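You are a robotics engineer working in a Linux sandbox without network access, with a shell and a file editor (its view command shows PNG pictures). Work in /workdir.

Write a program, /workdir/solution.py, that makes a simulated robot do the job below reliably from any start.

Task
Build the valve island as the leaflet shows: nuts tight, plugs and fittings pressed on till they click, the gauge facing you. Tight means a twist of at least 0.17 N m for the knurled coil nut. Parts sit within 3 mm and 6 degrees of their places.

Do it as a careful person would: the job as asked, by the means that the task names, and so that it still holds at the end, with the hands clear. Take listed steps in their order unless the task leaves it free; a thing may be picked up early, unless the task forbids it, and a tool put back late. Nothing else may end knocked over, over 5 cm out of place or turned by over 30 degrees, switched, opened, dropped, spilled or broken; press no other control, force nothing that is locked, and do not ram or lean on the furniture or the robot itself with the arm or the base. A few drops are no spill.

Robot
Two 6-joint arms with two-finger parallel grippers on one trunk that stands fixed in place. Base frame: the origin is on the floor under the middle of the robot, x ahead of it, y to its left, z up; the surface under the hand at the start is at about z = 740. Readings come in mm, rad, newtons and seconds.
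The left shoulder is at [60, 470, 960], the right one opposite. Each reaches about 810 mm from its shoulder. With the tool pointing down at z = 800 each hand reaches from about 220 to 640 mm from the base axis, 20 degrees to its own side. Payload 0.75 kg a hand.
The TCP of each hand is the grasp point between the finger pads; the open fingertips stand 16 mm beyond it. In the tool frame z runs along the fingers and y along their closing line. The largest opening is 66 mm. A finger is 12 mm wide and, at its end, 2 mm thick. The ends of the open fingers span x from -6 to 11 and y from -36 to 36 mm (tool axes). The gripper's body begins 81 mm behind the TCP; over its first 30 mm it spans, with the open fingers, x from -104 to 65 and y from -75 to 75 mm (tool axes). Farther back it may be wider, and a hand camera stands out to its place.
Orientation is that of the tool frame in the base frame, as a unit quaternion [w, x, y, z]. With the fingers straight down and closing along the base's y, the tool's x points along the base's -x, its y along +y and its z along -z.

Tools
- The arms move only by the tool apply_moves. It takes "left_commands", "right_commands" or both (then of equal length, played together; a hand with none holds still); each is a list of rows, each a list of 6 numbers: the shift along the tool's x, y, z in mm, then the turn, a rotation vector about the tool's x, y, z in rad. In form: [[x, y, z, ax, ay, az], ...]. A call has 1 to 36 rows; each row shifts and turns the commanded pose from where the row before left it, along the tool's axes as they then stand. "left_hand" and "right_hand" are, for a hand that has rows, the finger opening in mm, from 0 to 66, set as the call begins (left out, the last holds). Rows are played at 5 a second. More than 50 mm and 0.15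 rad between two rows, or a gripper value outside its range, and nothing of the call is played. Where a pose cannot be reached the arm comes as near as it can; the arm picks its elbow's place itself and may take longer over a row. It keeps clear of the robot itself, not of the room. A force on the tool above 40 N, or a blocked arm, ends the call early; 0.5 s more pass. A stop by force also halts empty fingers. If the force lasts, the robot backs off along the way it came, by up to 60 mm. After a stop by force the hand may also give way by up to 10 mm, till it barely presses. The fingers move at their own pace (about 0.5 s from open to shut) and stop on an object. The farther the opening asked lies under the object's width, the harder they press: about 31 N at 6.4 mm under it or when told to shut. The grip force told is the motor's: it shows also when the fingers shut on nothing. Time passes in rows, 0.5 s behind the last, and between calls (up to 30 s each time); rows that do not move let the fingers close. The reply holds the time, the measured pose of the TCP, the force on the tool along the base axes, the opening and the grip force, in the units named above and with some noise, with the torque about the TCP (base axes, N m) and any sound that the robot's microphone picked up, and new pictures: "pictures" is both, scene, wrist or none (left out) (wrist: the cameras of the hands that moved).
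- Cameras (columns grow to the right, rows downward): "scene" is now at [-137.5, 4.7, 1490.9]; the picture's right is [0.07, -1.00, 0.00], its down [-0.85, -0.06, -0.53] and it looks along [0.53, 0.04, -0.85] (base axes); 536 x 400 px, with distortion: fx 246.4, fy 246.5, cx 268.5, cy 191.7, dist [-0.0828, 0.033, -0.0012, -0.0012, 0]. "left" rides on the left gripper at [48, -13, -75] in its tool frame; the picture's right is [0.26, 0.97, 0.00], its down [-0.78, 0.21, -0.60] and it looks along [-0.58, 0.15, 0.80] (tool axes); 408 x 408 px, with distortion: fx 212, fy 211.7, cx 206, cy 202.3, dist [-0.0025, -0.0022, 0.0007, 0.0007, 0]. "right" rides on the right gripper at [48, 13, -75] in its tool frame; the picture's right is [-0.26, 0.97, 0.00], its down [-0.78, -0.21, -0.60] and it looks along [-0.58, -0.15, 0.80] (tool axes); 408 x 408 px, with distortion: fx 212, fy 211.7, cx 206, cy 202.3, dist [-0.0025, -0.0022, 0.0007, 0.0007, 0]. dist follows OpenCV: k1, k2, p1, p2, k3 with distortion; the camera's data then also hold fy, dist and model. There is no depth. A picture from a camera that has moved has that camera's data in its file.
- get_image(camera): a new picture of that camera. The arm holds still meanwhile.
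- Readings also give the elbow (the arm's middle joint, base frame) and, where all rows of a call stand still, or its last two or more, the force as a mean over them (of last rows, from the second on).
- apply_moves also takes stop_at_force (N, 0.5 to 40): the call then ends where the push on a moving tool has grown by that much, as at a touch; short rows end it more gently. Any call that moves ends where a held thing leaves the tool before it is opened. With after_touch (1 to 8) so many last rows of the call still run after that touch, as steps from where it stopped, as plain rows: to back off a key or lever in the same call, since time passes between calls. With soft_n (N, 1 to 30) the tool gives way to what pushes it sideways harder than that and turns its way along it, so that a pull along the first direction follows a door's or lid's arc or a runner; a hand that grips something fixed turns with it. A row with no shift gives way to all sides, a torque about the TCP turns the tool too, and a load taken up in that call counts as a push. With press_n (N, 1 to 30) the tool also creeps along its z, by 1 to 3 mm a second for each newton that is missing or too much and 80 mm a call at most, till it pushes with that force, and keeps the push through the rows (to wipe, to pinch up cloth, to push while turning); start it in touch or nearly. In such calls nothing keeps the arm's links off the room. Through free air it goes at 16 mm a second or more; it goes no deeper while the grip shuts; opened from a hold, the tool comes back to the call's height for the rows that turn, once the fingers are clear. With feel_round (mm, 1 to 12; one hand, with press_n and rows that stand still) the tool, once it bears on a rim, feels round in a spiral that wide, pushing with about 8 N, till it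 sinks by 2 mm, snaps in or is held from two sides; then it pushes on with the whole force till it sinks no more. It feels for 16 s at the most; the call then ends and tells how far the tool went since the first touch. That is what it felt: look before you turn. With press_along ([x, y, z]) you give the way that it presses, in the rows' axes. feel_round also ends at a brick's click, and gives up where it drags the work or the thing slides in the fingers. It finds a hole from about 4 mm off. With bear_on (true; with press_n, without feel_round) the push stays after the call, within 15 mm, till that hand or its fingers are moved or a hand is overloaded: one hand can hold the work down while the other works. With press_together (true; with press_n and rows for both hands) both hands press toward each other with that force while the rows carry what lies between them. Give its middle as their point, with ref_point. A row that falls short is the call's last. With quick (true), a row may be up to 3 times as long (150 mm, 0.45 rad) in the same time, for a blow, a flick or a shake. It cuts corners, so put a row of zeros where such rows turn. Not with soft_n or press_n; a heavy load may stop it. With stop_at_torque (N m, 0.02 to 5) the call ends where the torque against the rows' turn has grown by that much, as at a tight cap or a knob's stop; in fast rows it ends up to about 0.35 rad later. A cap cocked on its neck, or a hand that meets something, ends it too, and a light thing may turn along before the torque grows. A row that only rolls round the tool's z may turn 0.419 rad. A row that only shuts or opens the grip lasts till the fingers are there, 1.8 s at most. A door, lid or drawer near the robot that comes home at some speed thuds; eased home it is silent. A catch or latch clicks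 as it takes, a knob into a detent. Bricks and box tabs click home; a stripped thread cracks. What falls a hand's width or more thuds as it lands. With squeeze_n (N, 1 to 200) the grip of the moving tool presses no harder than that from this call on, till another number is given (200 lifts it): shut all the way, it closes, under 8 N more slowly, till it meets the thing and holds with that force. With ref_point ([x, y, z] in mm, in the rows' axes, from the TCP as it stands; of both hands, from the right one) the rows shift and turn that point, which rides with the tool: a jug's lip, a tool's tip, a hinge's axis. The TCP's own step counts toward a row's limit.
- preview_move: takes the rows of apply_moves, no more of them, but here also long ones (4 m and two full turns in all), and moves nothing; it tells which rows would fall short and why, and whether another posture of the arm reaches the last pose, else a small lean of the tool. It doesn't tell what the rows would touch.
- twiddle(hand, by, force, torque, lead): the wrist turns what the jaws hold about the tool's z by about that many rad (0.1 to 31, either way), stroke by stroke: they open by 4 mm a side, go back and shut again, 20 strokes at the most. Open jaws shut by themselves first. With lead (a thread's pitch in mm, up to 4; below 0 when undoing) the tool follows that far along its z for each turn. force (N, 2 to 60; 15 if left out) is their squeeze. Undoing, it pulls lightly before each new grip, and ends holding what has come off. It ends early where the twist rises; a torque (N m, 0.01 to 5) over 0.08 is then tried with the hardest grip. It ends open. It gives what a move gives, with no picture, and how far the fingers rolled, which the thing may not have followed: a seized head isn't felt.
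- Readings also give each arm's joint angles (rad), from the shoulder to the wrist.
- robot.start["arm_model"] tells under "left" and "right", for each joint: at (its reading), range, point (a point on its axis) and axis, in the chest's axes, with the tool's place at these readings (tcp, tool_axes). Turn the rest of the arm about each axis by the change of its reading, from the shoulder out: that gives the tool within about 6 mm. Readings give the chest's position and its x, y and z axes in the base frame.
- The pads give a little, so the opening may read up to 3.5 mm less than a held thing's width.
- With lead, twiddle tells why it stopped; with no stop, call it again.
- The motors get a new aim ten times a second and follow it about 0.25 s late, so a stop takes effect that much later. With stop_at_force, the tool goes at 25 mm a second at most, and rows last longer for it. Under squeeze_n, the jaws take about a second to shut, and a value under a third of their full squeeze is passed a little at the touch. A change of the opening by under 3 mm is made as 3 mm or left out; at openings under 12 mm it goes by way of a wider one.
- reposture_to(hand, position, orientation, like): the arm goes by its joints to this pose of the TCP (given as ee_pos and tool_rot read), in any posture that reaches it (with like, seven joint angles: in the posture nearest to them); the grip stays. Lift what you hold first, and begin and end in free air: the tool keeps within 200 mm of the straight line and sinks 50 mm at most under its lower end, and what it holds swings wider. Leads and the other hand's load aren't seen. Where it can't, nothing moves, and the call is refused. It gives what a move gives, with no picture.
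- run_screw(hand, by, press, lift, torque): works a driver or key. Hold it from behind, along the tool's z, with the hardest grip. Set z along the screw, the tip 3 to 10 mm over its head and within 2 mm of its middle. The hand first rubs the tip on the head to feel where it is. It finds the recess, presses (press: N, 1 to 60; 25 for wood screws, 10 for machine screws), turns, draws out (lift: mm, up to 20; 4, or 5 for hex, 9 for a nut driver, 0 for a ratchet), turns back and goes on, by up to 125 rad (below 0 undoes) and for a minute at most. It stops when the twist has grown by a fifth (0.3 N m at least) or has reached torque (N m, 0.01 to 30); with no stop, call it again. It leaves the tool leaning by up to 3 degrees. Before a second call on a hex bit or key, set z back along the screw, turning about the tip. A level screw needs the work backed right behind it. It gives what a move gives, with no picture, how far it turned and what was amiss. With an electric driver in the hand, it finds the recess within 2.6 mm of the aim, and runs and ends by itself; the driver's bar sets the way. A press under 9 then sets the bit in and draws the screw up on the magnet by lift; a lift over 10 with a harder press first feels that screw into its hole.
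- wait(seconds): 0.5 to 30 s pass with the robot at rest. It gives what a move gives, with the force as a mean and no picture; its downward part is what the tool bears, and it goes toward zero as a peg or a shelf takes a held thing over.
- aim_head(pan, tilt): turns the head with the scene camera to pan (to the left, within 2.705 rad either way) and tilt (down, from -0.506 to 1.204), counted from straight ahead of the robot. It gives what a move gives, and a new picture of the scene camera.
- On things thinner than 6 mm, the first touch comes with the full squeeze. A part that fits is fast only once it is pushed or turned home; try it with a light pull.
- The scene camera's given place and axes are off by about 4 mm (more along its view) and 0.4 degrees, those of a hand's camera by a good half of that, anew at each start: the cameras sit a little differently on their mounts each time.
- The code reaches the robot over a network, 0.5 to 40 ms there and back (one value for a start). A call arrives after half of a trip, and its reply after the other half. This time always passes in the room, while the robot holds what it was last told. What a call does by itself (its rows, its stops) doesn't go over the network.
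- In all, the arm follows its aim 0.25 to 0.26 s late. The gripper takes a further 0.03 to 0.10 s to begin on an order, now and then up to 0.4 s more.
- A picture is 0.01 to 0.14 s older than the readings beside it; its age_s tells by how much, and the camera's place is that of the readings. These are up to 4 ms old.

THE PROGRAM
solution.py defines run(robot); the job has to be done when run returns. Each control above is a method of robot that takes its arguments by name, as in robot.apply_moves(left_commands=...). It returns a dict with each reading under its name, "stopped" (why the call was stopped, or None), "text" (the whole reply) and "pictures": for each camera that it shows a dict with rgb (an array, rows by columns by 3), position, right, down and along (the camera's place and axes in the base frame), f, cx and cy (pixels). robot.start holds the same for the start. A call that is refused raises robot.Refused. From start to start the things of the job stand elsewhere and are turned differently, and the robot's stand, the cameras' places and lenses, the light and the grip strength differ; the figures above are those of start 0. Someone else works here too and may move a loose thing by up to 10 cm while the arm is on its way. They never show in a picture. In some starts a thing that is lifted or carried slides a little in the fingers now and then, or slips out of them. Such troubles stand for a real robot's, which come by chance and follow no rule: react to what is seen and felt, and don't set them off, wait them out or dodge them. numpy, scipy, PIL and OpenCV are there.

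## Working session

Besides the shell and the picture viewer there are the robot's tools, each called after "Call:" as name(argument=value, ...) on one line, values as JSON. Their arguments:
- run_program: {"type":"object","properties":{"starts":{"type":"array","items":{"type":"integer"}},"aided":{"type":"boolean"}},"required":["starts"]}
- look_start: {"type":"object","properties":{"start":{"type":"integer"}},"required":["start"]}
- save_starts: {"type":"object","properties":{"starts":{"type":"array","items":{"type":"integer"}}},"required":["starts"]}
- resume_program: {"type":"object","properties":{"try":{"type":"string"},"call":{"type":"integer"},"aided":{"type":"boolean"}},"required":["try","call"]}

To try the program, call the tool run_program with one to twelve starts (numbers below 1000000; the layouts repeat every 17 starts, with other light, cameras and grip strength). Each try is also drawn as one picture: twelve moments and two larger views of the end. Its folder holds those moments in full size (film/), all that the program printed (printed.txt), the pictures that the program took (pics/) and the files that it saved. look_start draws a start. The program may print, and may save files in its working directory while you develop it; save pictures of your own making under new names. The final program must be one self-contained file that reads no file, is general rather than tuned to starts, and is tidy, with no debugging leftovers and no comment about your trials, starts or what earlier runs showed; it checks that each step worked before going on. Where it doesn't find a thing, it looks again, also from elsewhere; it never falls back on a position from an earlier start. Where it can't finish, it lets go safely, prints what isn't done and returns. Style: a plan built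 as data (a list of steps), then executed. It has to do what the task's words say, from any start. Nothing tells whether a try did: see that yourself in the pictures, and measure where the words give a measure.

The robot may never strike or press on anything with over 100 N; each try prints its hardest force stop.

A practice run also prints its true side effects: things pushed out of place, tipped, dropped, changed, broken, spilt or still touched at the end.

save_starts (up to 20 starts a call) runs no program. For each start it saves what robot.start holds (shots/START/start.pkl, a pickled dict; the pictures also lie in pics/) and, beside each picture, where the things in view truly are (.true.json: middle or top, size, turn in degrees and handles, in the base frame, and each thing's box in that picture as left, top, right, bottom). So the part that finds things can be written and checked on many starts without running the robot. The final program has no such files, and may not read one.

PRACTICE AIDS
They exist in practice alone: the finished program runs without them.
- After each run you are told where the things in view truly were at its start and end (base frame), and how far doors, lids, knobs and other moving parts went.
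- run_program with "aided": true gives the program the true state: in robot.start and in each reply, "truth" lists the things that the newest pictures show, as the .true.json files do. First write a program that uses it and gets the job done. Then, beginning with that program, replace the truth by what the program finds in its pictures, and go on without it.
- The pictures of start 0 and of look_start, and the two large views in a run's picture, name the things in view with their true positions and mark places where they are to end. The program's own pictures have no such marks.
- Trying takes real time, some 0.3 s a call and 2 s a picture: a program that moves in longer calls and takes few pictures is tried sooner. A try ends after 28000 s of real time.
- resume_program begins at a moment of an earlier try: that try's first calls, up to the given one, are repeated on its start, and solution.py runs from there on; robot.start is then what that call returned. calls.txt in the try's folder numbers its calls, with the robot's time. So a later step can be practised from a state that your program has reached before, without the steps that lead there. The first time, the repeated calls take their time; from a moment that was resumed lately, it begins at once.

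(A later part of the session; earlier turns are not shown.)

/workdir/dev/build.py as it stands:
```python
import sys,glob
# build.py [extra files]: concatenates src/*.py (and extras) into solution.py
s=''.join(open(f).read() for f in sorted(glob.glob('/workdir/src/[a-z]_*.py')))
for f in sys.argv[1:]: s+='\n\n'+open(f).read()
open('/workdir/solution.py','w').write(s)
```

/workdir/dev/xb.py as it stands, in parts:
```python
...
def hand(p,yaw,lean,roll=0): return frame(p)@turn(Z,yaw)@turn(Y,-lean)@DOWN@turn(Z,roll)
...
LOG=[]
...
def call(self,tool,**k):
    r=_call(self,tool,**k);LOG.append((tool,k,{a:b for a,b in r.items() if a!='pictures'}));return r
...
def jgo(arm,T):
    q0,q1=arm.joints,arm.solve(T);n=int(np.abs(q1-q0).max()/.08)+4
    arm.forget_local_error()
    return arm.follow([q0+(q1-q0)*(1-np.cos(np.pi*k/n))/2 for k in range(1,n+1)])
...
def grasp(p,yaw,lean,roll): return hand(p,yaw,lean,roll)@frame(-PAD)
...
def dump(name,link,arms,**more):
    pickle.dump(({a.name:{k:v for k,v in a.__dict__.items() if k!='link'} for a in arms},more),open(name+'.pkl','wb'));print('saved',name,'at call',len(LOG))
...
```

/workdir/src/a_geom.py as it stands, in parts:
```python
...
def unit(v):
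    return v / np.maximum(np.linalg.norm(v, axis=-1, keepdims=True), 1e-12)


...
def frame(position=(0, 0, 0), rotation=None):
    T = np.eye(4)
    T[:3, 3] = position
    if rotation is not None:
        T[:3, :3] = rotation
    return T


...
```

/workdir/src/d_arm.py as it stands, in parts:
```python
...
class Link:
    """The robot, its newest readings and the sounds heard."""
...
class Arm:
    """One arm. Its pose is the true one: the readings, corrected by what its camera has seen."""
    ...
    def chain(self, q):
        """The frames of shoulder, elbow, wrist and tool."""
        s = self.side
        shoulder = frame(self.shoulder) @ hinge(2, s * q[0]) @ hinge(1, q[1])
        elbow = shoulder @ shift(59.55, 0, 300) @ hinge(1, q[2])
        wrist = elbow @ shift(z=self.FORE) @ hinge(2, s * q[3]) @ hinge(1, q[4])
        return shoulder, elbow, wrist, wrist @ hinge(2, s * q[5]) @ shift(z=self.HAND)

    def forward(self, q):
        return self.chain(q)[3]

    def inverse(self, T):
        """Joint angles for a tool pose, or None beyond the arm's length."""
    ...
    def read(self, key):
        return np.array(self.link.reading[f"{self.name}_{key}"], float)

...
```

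Call:
resume_program(try="010_start0", call=53)

```text
start 0: the program ran to its end; ended at 186 s after 22 calls; force stops 1, the hardest at 44 N; side effects: vi valve blue is still touched; picture: runs/011_start0/film.png
truly, at the start (base frame, mm): blue valve middle [379.0, 102.0, 753.0], turned -88.0 degrees; solenoid coil middle [624.0, 258.0, 755.0], turned -58.0 degrees; green valve middle [394.0, 237.0, 753.0], turned -106.0 degrees; solenoid coil middle [471.0, 71.0, 755.0], turned -78.0 degrees; red valve middle [377.0, 147.0, 753.0], turned -90.0 degrees; solenoid coil middle [585.0, 139.0, 755.0], turned -113.0 degrees; knurled coil nut middle [397.0, -220.0, 748.0], turned 121.0 degrees; coil plug middle [464.0, -199.0, 754.0], turned -125.0 degrees; knurled coil nut middle [477.0, -314.0, 748.0], turned 72.0 degrees; coil plug middle [527.0, -311.0, 754.0], turned -113.0 degrees; knurled coil nut middle [445.0, -249.0, 748.0], turned 88.0 degrees; coil plug middle [499.0, -247.0, 754.0], turned -75.0 degrees; bronze silencer middle [605.0, -250.0, 770.0], turned -68.0 degrees; bronze silencer middle [631.0, -315.0, 770.0], turned -68.0 degrees; stem elbow middle [660.0, -235.0, 765.0], turned -68.0 degrees; pressure gauge middle [683.0, -294.0, 778.0], turned -68.0 degrees
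truly, at the end (base frame, mm): blue valve middle [577.0, 3.0, 786.0], turned -90.0 degrees; solenoid coil middle [624.0, 258.0, 755.0], turned -58.0 degrees; green valve middle [394.0, 237.0, 753.0], turned -106.0 degrees; solenoid coil middle [471.0, 71.0, 755.0], turned -78.0 degrees; red valve middle [376.0, 150.0, 753.0], turned -91.0 degrees; solenoid coil middle [585.0, 139.0, 755.0], turned -113.0 degrees; knurled coil nut middle [397.0, -220.0, 748.0], turned 121.0 degrees; coil plug middle [464.0, -199.0, 754.0], turned -125.0 degrees; knurled coil nut middle [477.0, -314.0, 748.0], turned 72.0 degrees; coil plug middle [527.0, -311.0, 754.0], turned -113.0 degrees; knurled coil nut middle [445.0, -249.0, 748.0], turned 88.0 degrees; coil plug middle [499.0, -247.0, 754.0], turned -75.0 degrees; bronze silencer middle [605.0, -250.0, 770.0], turned -68.0 degrees; bronze silencer middle [631.0, -315.0, 770.0], turned -68.0 degrees; stem elbow middle [660.0, -235.0, 765.0], turned -68.0 degrees; pressure gauge middle [683.0, -294.0, 778.0], turned -68.0 degrees
 M [0.07 0.06 0.  ] w 27.2 30.8 None ['stops so far: 1, the hardest at 44 N']
        [-4.96 -0.5  68.3  -0.72  0.7   0.23]
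felt 15 [574.06   3.03 838.05] F [-4.9  8.8  1. ] M [-0.01  0.01 -0.08] w 27.2 31.5 stopped in row 36 (left hand): it sank and bears again, or is held from two sides; the commanded pose is now the measured one ['the left tool went since the first touch: [2.2, 1.0, -25.3]', 'stops so far: 1, the hardest at 44 N', 'stopped in row 36 (left hand): it sank and bears again, or is held from two sides; the commanded pose is now the measured one']
        [-0.47  0.11 43.51 -1.12 -1.27  0.86]
  in hand 0.95 142 [-0.01  0.06  0.17 -0.2   3.26 -0.31] [0.16 0.1  0.21 0.76 0.83 0.8 ]
seen 16 [574.06   3.03 838.05] F [-4.9  8.8  1. ] M [-0.01  0.01 -0.08] w 27.2 31.5 stopped in row 36 (left hand): it sank and bears again, or is held from two sides; the commanded pose is now the measured one ['the left tool went since the first touch: [2.2, 1.0, -25.3]', 'stops so far: 1, the hardest at 44 N', 'stopped in row 36 (left hand): it sank and bears again, or is held from two sides; the commanded pose is now the measured one']
        [ 0.85 -0.07 43.68 -1.48 -4.52  0.99]
felt 17 [575.33   2.63 795.07] F [-1.7 -0.1  5. ] M [0.22 0.25 0.06] w 27.2 30.4 None ['the left tool went since the first touch: [1.2, -0.1, -42.6]', 'stops so far: 1, the hardest at 44 N']
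        [ 1.78  0.01  0.47 -0.47 -3.81  0.97]
  in hand 0.86 179 [-0.08 -0.02 -0.21  0.4  -2.42  0.28] [0.14 0.05 0.16 0.21 0.62 0.2 ]
seen 18 [575.33   2.63 795.07] F [-1.7 -0.1  5. ] M [0.22 0.25 0.06] w 27.2 30.4 None ['the left tool went since the first touch: [1.2, -0.1, -42.6]', 'stops so far: 1, the hardest at 44 N']
        [ 0.66  0.2   0.33 -0.   -1.39  1.04]
above 20 [575.07   3.83 859.34] F [-5.4  6.  -3.7] M [-0.04 -0.12  0.  ] w 27.2 30.7 None ['stops so far: 1, the hardest at 44 N']
        [-0.67  1.15 63.99  0.03  0.85  0.09]
felt 21 [574.55   3.08 799.69] F [-4.9  7.6  3.6] M [-0.01 -0.08 -0.17] w 27.2 31.0 None ['the left tool went since the first touch: [-1.5, 0.7, -51.7]', 'stops so far: 1, the hardest at 44 N']
        [-0.5   0.12  4.72 -0.61 -0.58  0.21]
  in hand 0.87 182 [-0.01  0.03  0.11 -0.04  0.29 -0.03] [0.14 0.05 0.16 0.2  0.62 0.2 ]
seen 22 [574.55   3.08 799.69] F [-4.9  7.6  3.6] M [-0.01 -0.08 -0.17] w 27.2 31.0 None ['the left tool went since the first touch: [-1.5, 0.7, -51.7]', 'stops so far: 1, the hardest at 44 N']
        [-0.32  0.07  4.67 -0.65 -0.86  0.21]
```

```bash
cd /workdir; cut -c1-330 runs/011_start0/printed.txt | sed "s/'stops so far: 1, the hardest at 44 N'//; s/stopped in row 36 (left hand): //g; s/; the commanded pose is now the measured one//g"; cat runs/011_start0/calls.txt | tail -24
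```

```text
above 2 [574.72   2.95 863.26] F [-10.5  14.6   0.6] M [ 0.01  0.05 -0.09] w 27.4 31.2 None []
        [-0.74  0.26 67.9   0.    0.59 -0.07]
felt 3 [575.66   2.82 794.98] F [-4.2  4.9  0.8] M [-0.05 -0.12 -0.07] w 27.2 31.1 it sank and bears again, or is held from two sides ['the left tool went since the first touch: [-0.6, 0.6, -56.3]', , 'stopped in row 
        [ 0.9   0.13  0.03 -0.39 -0.83  0.63]
  in hand 0.85 175 [-0.07 -0.04 -0.29  0.18  0.07  0.23] [0.14 0.05 0.16 0.21 0.6  0.21]
seen 4 [575.66   2.82 794.98] F [-4.2  4.9  0.8] M [-0.05 -0.12 -0.07] w 27.2 31.1 it sank and bears again, or is held from two sides ['the left tool went since the first touch: [-0.6, 0.6, -56.3]', , 'stopped in row 
        [ 0.66  0.28  0.17 -0.1  -0.9   0.61]
above 6 [576.01   0.49 868.54] F [ 0.3 -0.7  0.3] M [0.01 0.06 0.  ] w 27.2 31.4 None []
        [ 0.56 -2.3  73.47 -0.14  0.02 -0.19]
felt 7 [578.37  -3.17 862.72] F [ 3.8 -6.9  8.5] M [0.11 0.06 0.2 ] w 27.2 30.9 None ['the left tool went since the first touch: [-0.3, -1.8, -0.2]', ]
        [ 4.02 -6.39 68.3  -0.8  -2.28 -0.62]
  in hand 0.93 140 [ 0.22 -0.04  0.1  -0.14 -0.58 -0.31] [0.15 0.1  0.22 0.74 0.65 0.82]
seen 8 [578.37  -3.17 862.72] F [ 3.8 -6.9  8.5] M [0.11 0.06 0.2 ] w 27.2 30.9 None ['the left tool went since the first touch: [-0.3, -1.8, -0.2]', ]
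        [ 4.02 -6.45 68.37 -1.12 -1.69 -0.54]
felt 9 [578.11  -4.08 862.87] F [-7.7 12.   8.3] M [ 0.07 -0.08  0.  ] w 27.2 30.9 None ['the left tool went since the first touch: [-0.3, -0.9, 0.1]', ]
        [ 3.6  -6.98 68.42 -1.24 -1.35  1.01]
  in hand 0.92 138 [-0.01 -0.    0.02  0.07  0.08 -0.02] [0.15 0.1  0.22 0.71 0.65 0.8 ]
seen 10 [578.11  -4.08 862.87] F [-7.7 12.   8.3] M [ 0.07 -0.08  0.  ] w 27.2 30.9 None ['the left tool went since the first touch: [-0.3, -0.9, 0.1]', ]
        [ 3.64 -6.96 68.41 -1.21 -1.43  1.08]
felt 11 [577.15  -5.28 862.91] F [-8.6 11.8  9.2] M [ 0.2  -0.09 -0.01] w 27.2 31.2 None ['the left tool went since the first touch: [-0.9, -1.3, -0.1]', ]
        [ 2.79 -8.34 68.51 -0.73 -1.68 -0.35]
  in hand 0.91 137 [-0.   -0.    0.02  0.07  0.06 -0.  ] [0.15 0.1  0.23 0.72 0.66 0.81]
seen 12 [577.15  -5.28 862.91] F [-8.6 11.8  9.2] M [ 0.2  -0.09 -0.01] w 27.2 31.2 None ['the left tool went since the first touch: [-0.9, -1.3, -0.1]', ]
        [ 2.83 -8.32 68.5  -0.68 -1.74 -0.29]
above 14 [570.53   2.41 863.39] F [ 4.5 -8.   1.7] M [0.07 0.06 0.  ] w 27.2 30.8 None []
        [-4.96 -0.5  68.3  -0.72  0.7   0.23]
felt 15 [574.06   3.03 838.05] F [-4.9  8.8  1. ] M [-0.01  0.01 -0.08] w 27.2 31.5 it sank and bears again, or is held from two sides ['the left tool went since the first touch: [2.2, 1.0, -25.3]', , 'stopped in row 
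        [-0.47  0.11 43.51 -1.12 -1.27  0.86]
  in hand 0.95 142 [-0.01  0.06  0.17 -0.2   3.26 -0.31] [0.16 0.1  0.21 0.76 0.83 0.8 ]
seen 16 [574.06   3.03 838.05] F [-4.9  8.8  1. ] M [-0.01  0.01 -0.08] w 27.2 31.5 it sank and bears again, or is held from two sides ['the left tool went since the first touch: [2.2, 1.0, -25.3]', , 'stopped in row 
        [ 0.85 -0.07 43.68 -1.48 -4.52  0.99]
felt 17 [575.33   2.63 795.07] F [-1.7 -0.1  5. ] M [0.22 0.25 0.06] w 27.2 30.4 None ['the left tool went since the first touch: [1.2, -0.1, -42.6]', ]
        [ 1.78  0.01  0.47 -0.47 -3.81  0.97]
  in hand 0.86 179 [-0.08 -0.02 -0.21  0.4  -2.42  0.28] [0.14 0.05 0.16 0.21 0.62 0.2 ]
seen 18 [575.33   2.63 795.07] F [-1.7 -0.1  5. ] M [0.22 0.25 0.06] w 27.2 30.4 None ['the left tool went since the first touch: [1.2, -0.1, -42.6]', ]
        [ 0.66  0.2   0.33 -0.   -1.39  1.04]
above 20 [575.07   3.83 859.34] F [-5.4  6.  -3.7] M [-0.04 -0.12  0.  ] w 27.2 30.7 None []
        [-0.67  1.15 63.99  0.03  0.85  0.09]
felt 21 [574.55   3.08 799.69] F [-4.9  7.6  3.6] M [-0.01 -0.08 -0.17] w 27.2 31.0 None ['the left tool went since the first touch: [-1.5, 0.7, -51.7]', ]
        [-0.5   0.12  4.72 -0.61 -0.58  0.21]
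  in hand 0.87 182 [-0.01  0.03  0.11 -0.04  0.29 -0.03] [0.14 0.05 0.16 0.2  0.62 0.2 ]
seen 22 [574.55   3.08 799.69] F [-4.9  7.6  3.6] M [-0.01 -0.08 -0.17] w 27.2 31.0 None ['the left tool went since the first touch: [-1.5, 0.7, -51.7]', ]
        [-0.32  0.07  4.67 -0.65 -0.86  0.21]
52 68.4 s apply_moves
53 69.2 s apply_moves
54 70.1 s apply_moves
55 71.2 s apply_moves
56 81.4 s apply_moves
57 81.4 s get_image
58 84.8 s apply_moves
59 86.3 s apply_moves
60 104.4 s apply_moves
61 104.4 s get_image
62 121.2 s apply_moves
63 121.2 s get_image
64 137.9 s apply_moves
65 137.9 s get_image
66 139.1 s apply_moves
67 140.2 s apply_moves
68 157.2 s apply_moves
69 157.2 s get_image
70 166.9 s apply_moves
71 166.9 s get_image
72 170.3 s apply_moves
73 171.4 s apply_moves
74 185.7 s apply_moves
75 185.8 s get_image
```

```bash
cd /workdir; cat > dev/x5.py <<'E'
def run(robot):
    link=Link(robot);L,R=Arm(link,'left'),Arm(link,'right')
    def step(rows,tag):
        Rm=R.forward(R.command)[:3,:3]
        rr=[(Rm.T@np.array(d,float)).tolist()+[0,0,0] for d in rows]
        link.call('apply_moves',right_commands=rr)
        R.command=R.inverse(frame(np.sum(rows,0))@R.forward(R.command))
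        print(tag,'c',R.forward(R.command)[:3,3]-p0,'p',R.forward(R.joints)[:3,3]-p0,'dc',((R.command-c0)*1000).round(1),'dq',((R.joints-c0)*1000).round(1),'F',R.read('ft_force'))
    try:
        jgo(L,hand((400,300,1000),0,0))
        T=grasp((587,2,885),0,54,180);jgo(R,T)
        w=R.chain(R.joints)[2][:3,3]-R.shoulder;print(np.linalg.norm(w),R.joints);u=unit(w)
        p0=R.forward(R.command)[:3,3];c0=R.command
        for k in range(4): step([0*u],'still')
        for s in (-1,1):
            for k in range(22): step([s*.25*u],'radial')
        for s in (-1,1):
            for k in range(18): step([s*1.5*Z],'z')
        t=unit(np.cross(Z,u))
        for s in (-1,1):
            for k in range(12): step([s*1.*t],'tang')
        rng=np.random.default_rng(0)
        for k in range(8):
            step([rng.normal(0,3,3)*[1,1,1]-u,0*u],'kick')
            step([p0-R.forward(R.command)[:3,3]],'back')
            pts=[0*u]+[a*(np.cos(j*np.pi/2)*Z*2+np.sin(j*np.pi/2)*t-u*np.sin(j*np.pi/2)*.3) for j,a in enumerate(np.linspace(6,2,10))]+[0*u]
            step(list(np.diff(pts,axis=0)),'wiggle')
    finally: pickle.dump(LOG,open('log.pkl','wb'))
E
python dev/build.py dev/xb.py dev/x5.py
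```

```text
(no output)
```

Call:
run_program(starts=[0,1,2,3])

```text
start 0: the program ran to its end; ended at 124 s after 135 calls; force stops 0; side effects: none; picture: runs/012_start0/film.png
truly, at the start (base frame, mm): blue valve middle [379.0, 102.0, 753.0], turned -88.0 degrees; solenoid coil middle [624.0, 258.0, 755.0], turned -58.0 degrees; green valve middle [394.0, 237.0, 753.0], turned -106.0 degrees; solenoid coil middle [471.0, 71.0, 755.0], turned -78.0 degrees; red valve middle [377.0, 147.0, 753.0], turned -90.0 degrees; solenoid coil middle [585.0, 139.0, 755.0], turned -113.0 degrees; knurled coil nut middle [397.0, -220.0, 748.0], turned 121.0 degrees; coil plug middle [464.0, -199.0, 754.0], turned -125.0 degrees; knurled coil nut middle [477.0, -314.0, 748.0], turned 72.0 degrees; coil plug middle [527.0, -311.0, 754.0], turned -113.0 degrees; knurled coil nut middle [445.0, -249.0, 748.0], turned 88.0 degrees; coil plug middle [499.0, -247.0, 754.0], turned -75.0 degrees; bronze silencer middle [605.0, -250.0, 770.0], turned -68.0 degrees; bronze silencer middle [631.0, -315.0, 770.0], turned -68.0 degrees; stem elbow middle [660.0, -235.0, 765.0], turned -68.0 degrees; pressure gauge middle [683.0, -294.0, 778.0], turned -68.0 degrees
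truly, at the end (base frame, mm): blue valve middle [379.0, 102.0, 753.0], turned -88.0 degrees; solenoid coil middle [624.0, 258.0, 755.0], turned -58.0 degrees; green valve middle [394.0, 237.0, 753.0], turned -106.0 degrees; solenoid coil middle [471.0, 71.0, 755.0], turned -78.0 degrees; red valve middle [377.0, 147.0, 753.0], turned -90.0 degrees; solenoid coil middle [585.0, 139.0, 755.0], turned -113.0 degrees; knurled coil nut middle [397.0, -220.0, 748.0], turned 121.0 degrees; coil plug middle [464.0, -199.0, 754.0], turned -125.0 degrees; knurled coil nut middle [445.0, -249.0, 748.0], turned 88.0 degrees; bronze silencer middle [605.0, -250.0, 770.0], turned -68.0 degrees; bronze silencer middle [631.0, -315.0, 770.0], turned -68.0 degrees; stem elbow middle [660.0, -235.0, 765.0], turned -68.0 degrees; pressure gauge middle [683.0, -294.0, 778.0], turned -68.0 degrees; valve island leaflet middle [843.0, 79.0, 873.0], turned -81.0 degrees; white star segment middle [483.0, 423.0, 746.0], turned -86.0 degrees; fittings block middle [644.0, -272.0, 749.0], turned -68.0 degrees
04 -2.19] p [ 3.63  2.25 -4.41] dc [ -2.4  31.7 -55.6  13.6  13.  -24.6] dq [ -0.6  48.8 -81.2  11.9  27.5 -34.6] F [ -9.5 -12.8   1.6]
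back c [ 0. -0.  0.] p [  1.14  -1.13 -17.61] dc [-0. -0.  0. -0. -0.  0.] dq [ -0.7  47.  -40.7   4.   17.  -20.6] F [10.4 12.9 -3.1]
wiggle c [ 0. -0.  0.] p [ 1.8  -0.81 -9.94] dc [-0. -0.  0. -0. -0.  0.] dq [ -1.2  35.1 -39.3   4.   17.3 -22.6] F [ 6.5  9.7 -1. ]
kick c [-4.4  -2.67  0.05] p [ -1.81  -5.93 -19.23] dc [  3.3 -33.8  66.9 -19.5 -17.5  34.6] dq [ -0.8  12.6  32.8 -16.9  -2.   16.4] F [10.9 14.8 -4.1]
back c [ 0. -0.  0.] p [ 1.63 -1.28 -2.82] dc [-0. -0.  0. -0. -0.  0.] dq [ -1.1  14.8 -18.9  -3.1  11.1  -6.6] F [ -9.  -12.5   1.8]
wiggle c [ 0. -0.  0.] p [ 1.97 -2.02 -9.13] dc [-0. -0.  0. -0. -0.  0.] dq [ -2.1  30.  -31.9   2.   17.3 -20.6] F [-5.3 -7.3 -0.6]
kick c [-7.57 -1.45 -3.81] p [ -3.09  -5.79 -22.84] dc [  8.9 -35.1  82.4 -29.2 -21.6  52.8] dq [  1.4  14.5  41.3 -23.9  -5.2  30.4] F [10.4 14.3 -3.3]
back c [-0.  0.  0.] p [ 0.98  0.47 -2.13] dc [-0. -0.  0. -0. -0.  0.] dq [  1.5  19.8 -30.2  -2.   15.1 -13.6] F [ -9.1 -12.4   1.9]
wiggle c [-0.  0.  0.] p [ 2.44 -0.66 -6.52] dc [ 0. -0.  0. -0. -0.  0.] dq [ -1.6  31.9 -42.6   3.9  18.4 -22.6] F [0.5 1.3 1. ]
kick c [-2.8  -2.43 -1.03] p [ -0.15  -4.74 -20.73] dc [  1.4 -24.9  52.8 -16.  -16.   28.1] dq [ -2.3  26.6   9.4 -10.2   0.8   3.4] F [11.3 14.8 -3.7]
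back c [-0. -0.  0.] p [ 2.32 -1.57 -6.71] dc [-0. -0.  0. -0. -0.  0.] dq [ -2.   27.4 -32.6  -0.1  16.2 -13.6] F [-8.5 -9.8 -0.5]
wiggle c [-0. -0.  0.] p [ 2.49 -0.41 -7.23] dc [-0. -0.  0. -0. -0.  0.] dq [ -1.6  33.8 -43.9   4.   17.5 -22.6] F [3.9 6.6 1. ]
kick c [ 0.64  2.33 -0.46] p [ 3.98  0.88 -3.51] dc [  1.5  18.4 -34.9   8.5  11.4 -14.7] dq [ -1.8  44.8 -76.5  11.2  29.4 -32.6] F [ -9.3 -12.6   2.3]
back c [0. 0. 0.] p [  2.56  -0.04 -11.32] dc [-0. -0.  0. -0. -0.  0.] dq [ -1.7  44.3 -53.2   7.   18.8 -27.6] F [ 7.2 10.2 -1.3]
wiggle c [-0.  0.  0.] p [  1.94  -1.75 -13.53] dc [ 0. -0.  0. -0. -0.  0.] dq [ -2.   40.5 -39.8   3.8  18.5 -20.6] F [-0.5 -2.7 -2.1]
kick c [ 3.5  -2.79  0.98] p [  3.24  -2.16 -13.23] dc [-7.6 -2.2  1.   2.8 -5.2 -6.8] dq [ -4.4  40.4 -40.    3.8  14.3 -22.6] F [ 0.4  0.9 -1.1]
back c [0. 0. 0.] p [  3.34  -2.45 -13.11] dc [-0. -0.  0. -0. -0.  0.] dq [ -4.7  39.7 -39.1   4.1  14.6 -22.6] F [-2.  -4.2 -1.4]
wiggle c [-0.  0.  0.] p [  2.38  -1.84 -12.32] dc [ 0. -0.  0. -0. -0.  0.] dq [ -2.7  39.6 -41.8   5.3  18.9 -23.6] F [-2.  -2.4 -0.5]

start 1: the program ran to its end; ended at 127 s after 135 calls; force stops 0; side effects: none; picture: runs/012_start1/film.png
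truly, at the start (base frame, mm): blue valve middle [479.0, 92.0, 753.0], turned -80.0 degrees; solenoid coil middle [474.0, 220.0, 755.0], turned -80.0 degrees; green valve middle [445.0, 284.0, 753.0], turned -108.0 degrees; solenoid coil middle [658.0, 199.0, 755.0], turned -123.0 degrees; red valve middle [363.0, 74.0, 753.0], turned -112.0 degrees; solenoid coil middle [565.0, 182.0, 755.0], turned -72.0 degrees; knurled coil nut middle [472.0, -158.0, 748.0], turned 124.0 degrees; coil plug middle [407.0, -117.0, 754.0], turned -52.0 degrees; knurled coil nut middle [432.0, -252.0, 748.0], turned 54.0 degrees; coil plug middle [483.0, -305.0, 754.0], turned -85.0 degrees; knurled coil nut middle [407.0, -354.0, 748.0], turned 116.0 degrees; coil plug middle [517.0, -249.0, 754.0], turned -80.0 degrees; bronze silencer middle [599.0, -267.0, 770.0], turned -69.0 degrees; bronze silencer middle [624.0, -332.0, 770.0], turned -69.0 degrees; stem elbow middle [654.0, -253.0, 765.0], turned -69.0 degrees; pressure gauge middle [676.0, -313.0, 778.0], turned -69.0 degrees
truly, at the end (base frame, mm): blue valve middle [479.0, 92.0, 753.0], turned -80.0 degrees; solenoid coil middle [474.0, 220.0, 755.0], turned -80.0 degrees; green valve middle [445.0, 284.0, 753.0], turned -108.0 degrees; solenoid coil middle [658.0, 199.0, 755.0], turned -123.0 degrees; red valve middle [363.0, 74.0, 753.0], turned -112.0 degrees; solenoid coil middle [565.0, 182.0, 755.0], turned -72.0 degrees; knurled coil nut middle [472.0, -158.0, 748.0], turned 124.0 degrees; coil plug middle [407.0, -117.0, 754.0], turned -52.0 degrees; knurled coil nut middle [432.0, -252.0, 748.0], turned 54.0 degrees; coil plug middle [517.0, -249.0, 754.0], turned -80.0 degrees; bronze silencer middle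 [599.0, -267.0, 770.0], turned -69.0 degrees; bronze silencer middle [624.0, -332.0, 770.0], turned -69.0 degrees; stem elbow middle [654.0, -253.0, 765.0], turned -69.0 degrees; pressure gauge middle [676.0, -313.0, 778.0], turned -69.0 degrees; valve island leaflet middle [841.0, -53.0, 873.0], turned -88.0 degrees; white star segment middle [483.0, 423.0, 746.0], turned -86.0 degrees
04 -2.19] p [ 4.73  1.73 -5.32] dc [ -2.4  31.7 -55.6  13.6  13.  -24.6] dq [ -3.4  48.2 -77.7  14.   21.1 -34.6] F [ -9.7 -12.8   1.9]
back c [0. 0. 0.] p [  2.36  -1.46 -17.42] dc [ 0. -0.  0. -0. -0.  0.] dq [ -2.7  51.  -49.4   7.1  18.5 -20.6] F [10.4 14.8 -2.9]
wiggle c [-0. -0.  0.] p [  1.97  -0.13 -11.43] dc [ 0. -0.  0. -0. -0.  0.] dq [ -1.3  40.7 -46.3   7.   17.  -20.6] F [ 0.5  1.2 -0.9]
kick c [-4.39 -2.67  0.05] p [ -1.03  -4.84 -20.31] dc [  3.3 -33.8  66.9 -19.5 -17.5  34.6] dq [ -1.3  20.7  20.2 -13.8  -2.1  16.4] F [11.2 15.4 -3.5]
back c [0. 0. 0.] p [ 1.58 -1.23 -5.12] dc [ 0. -0.  0. -0. -0.  0.] dq [ -1.2  18.6 -19.7  -2.8  10.1  -6.6] F [ -8.6 -13.3   1.6]
wiggle c [ 0.  0. -0.] p [  2.84  -2.34 -11.12] dc [ 0. -0.  0. -0. -0.  0.] dq [ -4.1  32.3 -30.2   1.9  11.7 -15.6] F [-1.  -0.8  0. ]
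kick c [-7.57 -1.45 -3.81] p [ -4.05  -4.85 -24.71] dc [  8.9 -35.1  82.4 -29.2 -21.6  52.8] dq [  3.3  16.8  43.  -25.9  -7.4  35.4] F [12.  14.5 -4. ]
back c [-0. -0.  0.] p [-0.19  1.22 -2.31] dc [ 0. -0.  0. -0. -0.  0.] dq [  3.   15.5 -21.7  -2.1  11.  -11.6] F [ -9.  -12.6   1.8]
wiggle c [-0. -0.  0.] p [ 3.06 -1.35 -8.03] dc [ 0. -0.  0. -0. -0.  0.] dq [ -3.3  33.5 -41.7   4.9  16.6 -20.6] F [5.6 6.8 0.5]
kick c [-2.8  -2.43 -1.02] p [ -0.12  -5.13 -21.23] dc [  1.4 -24.9  52.8 -16.  -16.   28.1] dq [ -2.8  24.8  14.8 -11.9  -2.    9.4] F [10.7 15.5 -4. ]
back c [-0. -0.  0.] p [ 2.55 -1.86 -6.71] dc [ 0. -0.  0. -0. -0.  0.] dq [ -3.1  22.7 -23.1  -1.8   9.5 -13.6] F [ -7.5 -10.9   0.2]
wiggle c [-0. -0.  0.] p [ 2.29 -0.51 -9.83] dc [ 0. -0.  0. -0. -0.  0.] dq [ -1.7  39.  -47.8   7.1  19.4 -22.6] F [-6.4 -9.  -0.1]
kick c [ 0.64  2.33 -0.46] p [ 3.68  1.28 -4.42] dc [  1.5  18.4 -34.9   8.5  11.4 -14.7] dq [ -1.6  44.5 -73.7  12.1  26.3 -34.6] F [-10.2 -13.6   1.4]
back c [0. 0. 0.] p [ 3.02  0.83 -9.61] dc [ 0. -0.  0. -0. -0.  0.] dq [ -1.9  46.4 -62.6  10.9  20.1 -29.6] F [6.6 8.6 0.6]
wiggle c [0. 0. 0.] p [  3.06  -2.74 -16.42] dc [ 0. -0.  0. -0. -0.  0.] dq [ -4.5  46.  -42.3   5.   16.8 -20.6] F [-2.6 -2.9 -2.5]
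kick c [ 3.5  -2.79  0.98] p [  5.24  -3.16 -13.42] dc [-7.6 -2.2  1.   2.8 -5.2 -6.8] dq [ -8.5  45.8 -51.7  11.9  16.3 -36.6] F [-6.2 -6.3 -1.8]
back c [ 0. -0.  0.] p [  5.44  -3.06 -13.02] dc [ 0. -0.  0. -0. -0.  0.] dq [ -8.5  46.3 -53.4  11.   16.5 -30.6] F [ 7.   8.9 -1.9]
wiggle c [ 0. -0.  0.] p [  3.06  -2.54 -15.72] dc [ 0. -0.  0. -0. -0.  0.] dq [ -4.4  46.5 -46.    7.1  18.9 -23.6] F [ 0.3 -0.2 -1.8]

start 2: the program ran to its end; ended at 125 s after 135 calls; force stops 0; side effects: none; picture: runs/012_start2/film.png
truly, at the start (base frame, mm): blue valve middle [419.0, 15.0, 753.0], turned -58.0 degrees; solenoid coil middle [527.0, 276.0, 755.0], turned -90.0 degrees; green valve middle [389.0, 201.0, 753.0], turned -118.0 degrees; solenoid coil middle [605.0, 221.0, 755.0], turned -75.0 degrees; red valve middle [516.0, 142.0, 753.0], turned -86.0 degrees; solenoid coil middle [632.0, 133.0, 755.0], turned -102.0 degrees; knurled coil nut middle [394.0, -216.0, 748.0], turned 88.0 degrees; coil plug middle [486.0, -152.0, 754.0], turned -125.0 degrees; knurled coil nut middle [403.0, -320.0, 748.0], turned 118.0 degrees; coil plug middle [555.0, -302.0, 754.0], turned -80.0 degrees; knurled coil nut middle [475.0, -272.0, 748.0], turned 98.0 degrees; coil plug middle [468.0, -365.0, 754.0], turned -104.0 degrees; bronze silencer middle [612.0, -246.0, 770.0], turned -89.0 degrees; bronze silencer middle [613.0, -316.0, 770.0], turned -89.0 degrees; stem elbow middle [668.0, -252.0, 765.0], turned -89.0 degrees; pressure gauge middle [669.0, -315.0, 778.0], turned -89.0 degrees
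truly, at the end (base frame, mm): blue valve middle [419.0, 15.0, 753.0], turned -58.0 degrees; solenoid coil middle [527.0, 276.0, 755.0], turned -90.0 degrees; green valve middle [389.0, 201.0, 753.0], turned -118.0 degrees; solenoid coil middle [605.0, 221.0, 755.0], turned -75.0 degrees; red valve middle [516.0, 142.0, 753.0], turned -86.0 degrees; solenoid coil middle [632.0, 133.0, 755.0], turned -102.0 degrees; knurled coil nut middle [394.0, -216.0, 748.0], turned 88.0 degrees; coil plug middle [486.0, -152.0, 754.0], turned -125.0 degrees; coil plug middle [555.0, -302.0, 754.0], turned -80.0 degrees; bronze silencer middle [612.0, -246.0, 770.0], turned -89.0 degrees; bronze silencer middle [613.0, -316.0, 770.0], turned -89.0 degrees; stem elbow middle [668.0, -252.0, 765.0], turned -89.0 degrees; pressure gauge middle [669.0, -315.0, 778.0], turned -89.0 degrees; valve island leaflet middle [811.0, 55.0, 873.0], turned -82.0 degrees; white star segment middle [483.0, 423.0, 746.0], turned -86.0 degrees; fittings block middle [640.0, -280.0, 749.0], turned -89.0 degrees

kick c [ 3.31  2.04 -2.19] p [ 3.37  2.56 -6.52] dc [ -2.4  31.7 -55.6  13.6  13.  -24.6] dq [ -1.2  48.  -74.3  14.1  20.8 -39.6] F [-10.8 -13.7   2.5]
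back c [0. 0. 0.] p [  1.13  -0.28 -18.82] dc [ 0. -0.  0. -0. -0.  0.] dq [ -1.2  48.1 -39.8   7.   11.  -23.6] F [11.5 15.5 -4. ]
wiggle c [0. 0. 0.] p [  1.38  -1.31 -12.93] dc [ 0. -0.  0. -0. -0.  0.] dq [ -2.2  31.8 -24.9   4.    8.5 -16.6] F [ 7.1  9.5 -1.4]
kick c [-4.39 -2.67  0.05] p [ -1.54  -5.43 -18.43] dc [  3.3 -33.8  66.9 -19.5 -17.5  34.6] dq [ -1.8   8.8  37.7 -16.   -9.1  14.4] F [12.2 16.1 -3.1]
back c [ 0. -0.  0.] p [ 1.24 -1.85 -4.  ] dc [ 0. -0.  0. -0. -0.  0.] dq [-2.   9.4 -5.8 -2.9  4.6 -8.6] F [ -9.8 -13.1   0.4]
wiggle c [ 0. -0.  0.] p [ 3.15 -1.44 -7.92] dc [ 0. -0.  0. -0. -0.  0.] dq [ -4.1  30.  -35.3   4.9  11.8 -20.6] F [3.3 3.8 0.5]
kick c [-7.57 -1.45 -3.81] p [ -3.63  -5.13 -22.72] dc [  8.9 -35.1  82.4 -29.2 -21.6  52.8] dq [  1.5   9.6  50.3 -23.8 -12.9  31.4] F [11.2 15.9 -3.2]
back c [ 0. -0.  0.] p [-0.85 -0.45 -6.62] dc [ 0. -0.  0. -0. -0.  0.] dq [ 1.7  9.3  2.7 -6.9  0.6 -3.6] F [ -9.3 -13.1   1.6]
wiggle c [ 0. -0.  0.] p [  1.46  -2.06 -13.82] dc [ 0. -0.  0. -0. -0.  0.] dq [ -2.7  30.2 -18.4   0.1   6.4 -13.6] F [-2.6 -2.4 -1.4]
kick c [-2.79 -2.43 -1.02] p [ -0.4   -4.51 -20.33] dc [  1.4 -24.9  52.8 -16.  -16.   28.1] dq [ -2.9  19.7  22.1 -11.8  -8.6   7.4] F [11.9 15.7 -3.2]
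back c [ 0. -0.  0.] p [  1.15  -2.17 -10.72] dc [ 0. -0.  0. -0. -0.  0.] dq [-2.6 19.7 -6.8 -2.   2.2 -9.6] F [-7.7 -9.9 -0.8]
wiggle c [0. 0. 0.] p [  2.22  -2.27 -13.21] dc [ 0. -0.  0. -0. -0.  0.] dq [ -4.   30.7 -21.4   1.9   6.2 -16.6] F [ 4.   5.5 -0.9]
kick c [ 0.64  2.33 -0.46] p [ 3.53 -0.96 -5.81] dc [  1.5  18.4 -34.9   8.5  11.4 -14.7] dq [ -4.1  30.5 -42.4   6.9  14.4 -22.6] F [-10.2 -13.9   1.1]
back c [-0. -0. -0.] p [  2.54  -1.45 -10.71] dc [ 0. -0.  0. -0. -0.  0.] dq [ -3.8  30.5 -28.2   4.    7.6 -16.6] F [ 7.1 11.3 -1.6]
wiggle c [-0. -0.  0.] p [ 2.9  -0.99 -8.6 ] dc [ 0. -0.  0. -0. -0.  0.] dq [ -3.6  31.2 -35.5   5.   10.7 -20.6] F [1.5 0.4 0.4]
kick c [ 3.5  -2.79  0.98] p [  2.94  -1.94 -12.22] dc [-7.6 -2.2  1.   2.8 -5.2 -6.8] dq [ -5.5  30.  -23.3   4.9   2.8 -20.6] F [ 6.9 11.8 -0.9]
back c [ 0. -0.  0.] p [  2.99  -2.58 -12.41] dc [ 0. -0.  0. -0. -0.  0.] dq [ -5.7  30.5 -23.9   4.7   5.8 -20.6] F [1.6 2.3 0. ]
wiggle c [0. 0. 0.] p [  1.31  -3.2  -16.23] dc [ 0. -0.  0. -0. -0.  0.] dq [ -3.6  30.3 -12.4   0.2   5.8 -15.6] F [-3.8 -6.7 -1. ]

start 3: the program ran to its end; ended at 126 s after 135 calls; force stops 0; side effects: none; picture: runs/012_start3/film.png
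truly, at the start (base frame, mm): blue valve middle [383.0, 26.0, 753.0], turned -115.0 degrees; solenoid coil middle [689.0, 267.0, 755.0], turned -82.0 degrees; green valve middle [468.0, 277.0, 753.0], turned -51.0 degrees; solenoid coil middle [456.0, 115.0, 755.0], turned -74.0 degrees; red valve middle [406.0, 195.0, 753.0], turned -94.0 degrees; solenoid coil middle [547.0, 165.0, 755.0], turned -100.0 degrees; knurled coil nut middle [484.0, -156.0, 748.0], turned 126.0 degrees; coil plug middle [503.0, -238.0, 754.0], turned -84.0 degrees; knurled coil nut middle [404.0, -191.0, 748.0], turned 69.0 degrees; coil plug middle [568.0, -267.0, 754.0], turned -103.0 degrees; knurled coil nut middle [470.0, -318.0, 748.0], turned 117.0 degrees; coil plug middle [563.0, -358.0, 754.0], turned -55.0 degrees; bronze silencer middle [650.0, -256.0, 770.0], turned -102.0 degrees; bronze silencer middle [636.0, -324.0, 770.0], turned -102.0 degrees; stem elbow middle [704.0, -274.0, 765.0], turned -102.0 degrees; pressure gauge middle [690.0, -336.0, 778.0], turned -102.0 degrees
truly, at the end (base frame, mm): blue valve middle [383.0, 26.0, 753.0], turned -115.0 degrees; solenoid coil middle [689.0, 267.0, 755.0], turned -82.0 degrees; green valve middle [468.0, 277.0, 753.0], turned -51.0 degrees; solenoid coil middle [456.0, 115.0, 755.0], turned -74.0 degrees; red valve middle [406.0, 195.0, 753.0], turned -94.0 degrees; solenoid coil middle [547.0, 165.0, 755.0], turned -100.0 degrees; knurled coil nut middle [484.0, -156.0, 748.0], turned 126.0 degrees; knurled coil nut middle [404.0, -191.0, 748.0], turned 69.0 degrees; bronze silencer middle [650.0, -256.0, 770.0], turned -102.0 degrees; bronze silencer middle [636.0, -324.0, 770.0], turned -102.0 degrees;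 stem elbow middle [704.0, -274.0, 765.0], turned -102.0 degrees; pressure gauge middle [690.0, -336.0, 778.0], turned -102.0 degrees; white star segment middle [483.0, 423.0, 746.0], turned -86.0 degrees; valve island leaflet middle [852.0, -134.0, 873.0], turned -89.0 degrees; fittings block middle [670.0, -296.0, 749.0], turned -102.0 degrees; white star segment middle [583.0, 423.0, 746.0], turned -93.0 degrees
4  9.4 -0.9]
kick c [ 3.32  2.04 -2.19] p [ 2.86  1.15 -4.21] dc [ -2.4  31.7 -55.6  13.6  13.  -24.6] dq [ -2.9  33.  -54.8  18.3  16.7 -30.6] F [ -9.5 -13.2   1. ]
back c [0. 0. 0.] p [  1.01  -1.4  -14.71] dc [-0. -0.  0. -0. -0.  0.] dq [ -2.8  34.5 -28.   12.   10.5 -20.6] F [ 8.2 11.6 -2. ]
wiggle c [ 0. -0.  0.] p [ 0.63 -0.27 -9.52] dc [-0. -0.  0. -0. -0.  0.] dq [ -1.3  26.9 -27.9  11.9  11.1 -20.6] F [-5.7 -8.1 -1. ]
kick c [-4.39 -2.67  0.05] p [ -2.8   -5.12 -20.81] dc [  3.3 -33.8  66.9 -19.5 -17.5  34.6] dq [-0.9 12.  34.8 -6.6 -5.6 10.4] F [11.3 15.4 -3.4]
back c [0. 0. 0.] p [ 0.45 -0.95 -4.  ] dc [-0. -0.  0. -0. -0.  0.] dq [ -1.5  10.2 -10.8   7.2   6.7 -11.6] F [ -8.7 -12.    0.8]
wiggle c [0. 0. 0.] p [  0.33  -1.16 -11.41] dc [-0. -0.  0. -0. -0.  0.] dq [ -1.9  25.4 -20.4  12.    9.4 -22.6] F [-5.5 -7.4 -0.8]
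kick c [-7.57 -1.46 -3.82] p [ -3.82  -5.91 -21.84] dc [  8.9 -35.1  82.4 -29.2 -21.6  52.8] dq [ -0.    5.5  51.8 -14.1 -10.7  24.4] F [11.  15.5 -3.8]
back c [0. 0. 0.] p [ 0.03  0.15 -2.41] dc [-0. -0.  0. -0. -0.  0.] dq [-0.3  6.6 -7.3  4.9  2.5 -9.6] F [ -9.1 -12.2   1.1]
wiggle c [0. 0. 0.] p [ 1.64  0.15 -3.62] dc [-0. -0.  0. -0. -0.  0.] dq [ -1.8  22.  -34.6  11.9  13.5 -22.6] F [-1.1  0.1  0.1]
kick c [-2.79 -2.43 -1.03] p [ -1.93  -4.14 -22.32] dc [  1.4 -24.9  52.8 -16.  -16.   28.1] dq [-1.5 20.2 23.9 -4.9 -7.1  7.4] F [ 8.7 11.8 -2.9]
back c [ 0. -0.  0.] p [ 0.51 -0.89 -8.5 ] dc [-0. -0.  0. -0. -0.  0.] dq [ -1.6  19.  -14.5   7.    5.8 -13.6] F [-6.  -8.3 -0.2]
wiggle c [ 0. -0.  0.] p [  1.05  -2.15 -12.71] dc [-0. -0.  0. -0. -0.  0.] dq [ -3.6  25.6 -16.1   9.1   6.6 -16.6] F [ 6.2  8.5 -0.6]
kick c [ 0.64  2.33 -0.46] p [ 3.14  0.25 -3.51] dc [  1.5  18.4 -34.9   8.5  11.4 -14.7] dq [ -3.8  30.9 -53.   18.1  18.6 -30.6] F [ -9.  -12.8   1.5]
back c [ 0. -0. -0.] p [  1.48  -1.33 -12.34] dc [-0. -0.  0. -0. -0.  0.] dq [ -3.4  31.3 -28.4  12.   10.  -22.6] F [ 7.1 10.1 -1.7]
wiggle c [ 0. -0.  0.] p [ 1.6  -0.82 -9.04] dc [-0. -0.  0. -0. -0.  0.] dq [ -2.8  28.4 -32.1  12.1  12.3 -22.6] F [ 4.2  4.4 -1. ]
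kick c [ 3.5  -2.79  0.98] p [ 3.27 -1.44 -9.03] dc [-7.6 -2.2  1.   2.8 -5.2 -6.8] dq [ -6.2  28.6 -32.4  14.    6.9 -25.6] F [ 3.6  6.8 -0.6]
back c [ 0. -0.  0.] p [ 3.25 -1.76 -9.23] dc [-0. -0.  0. -0. -0.  0.] dq [ -6.1  28.4 -30.9  11.9   7.4 -22.6] F [ 3.3  3.7 -0.7]
wiggle c [0. 0. 0.] p [ 2.34 -1.45 -8.22] dc [-0. -0.  0. -0. -0.  0.] dq [ -4.2  28.8 -35.6  13.8  14.6 -25.6] F [-5.4 -7.  -0.5]
```

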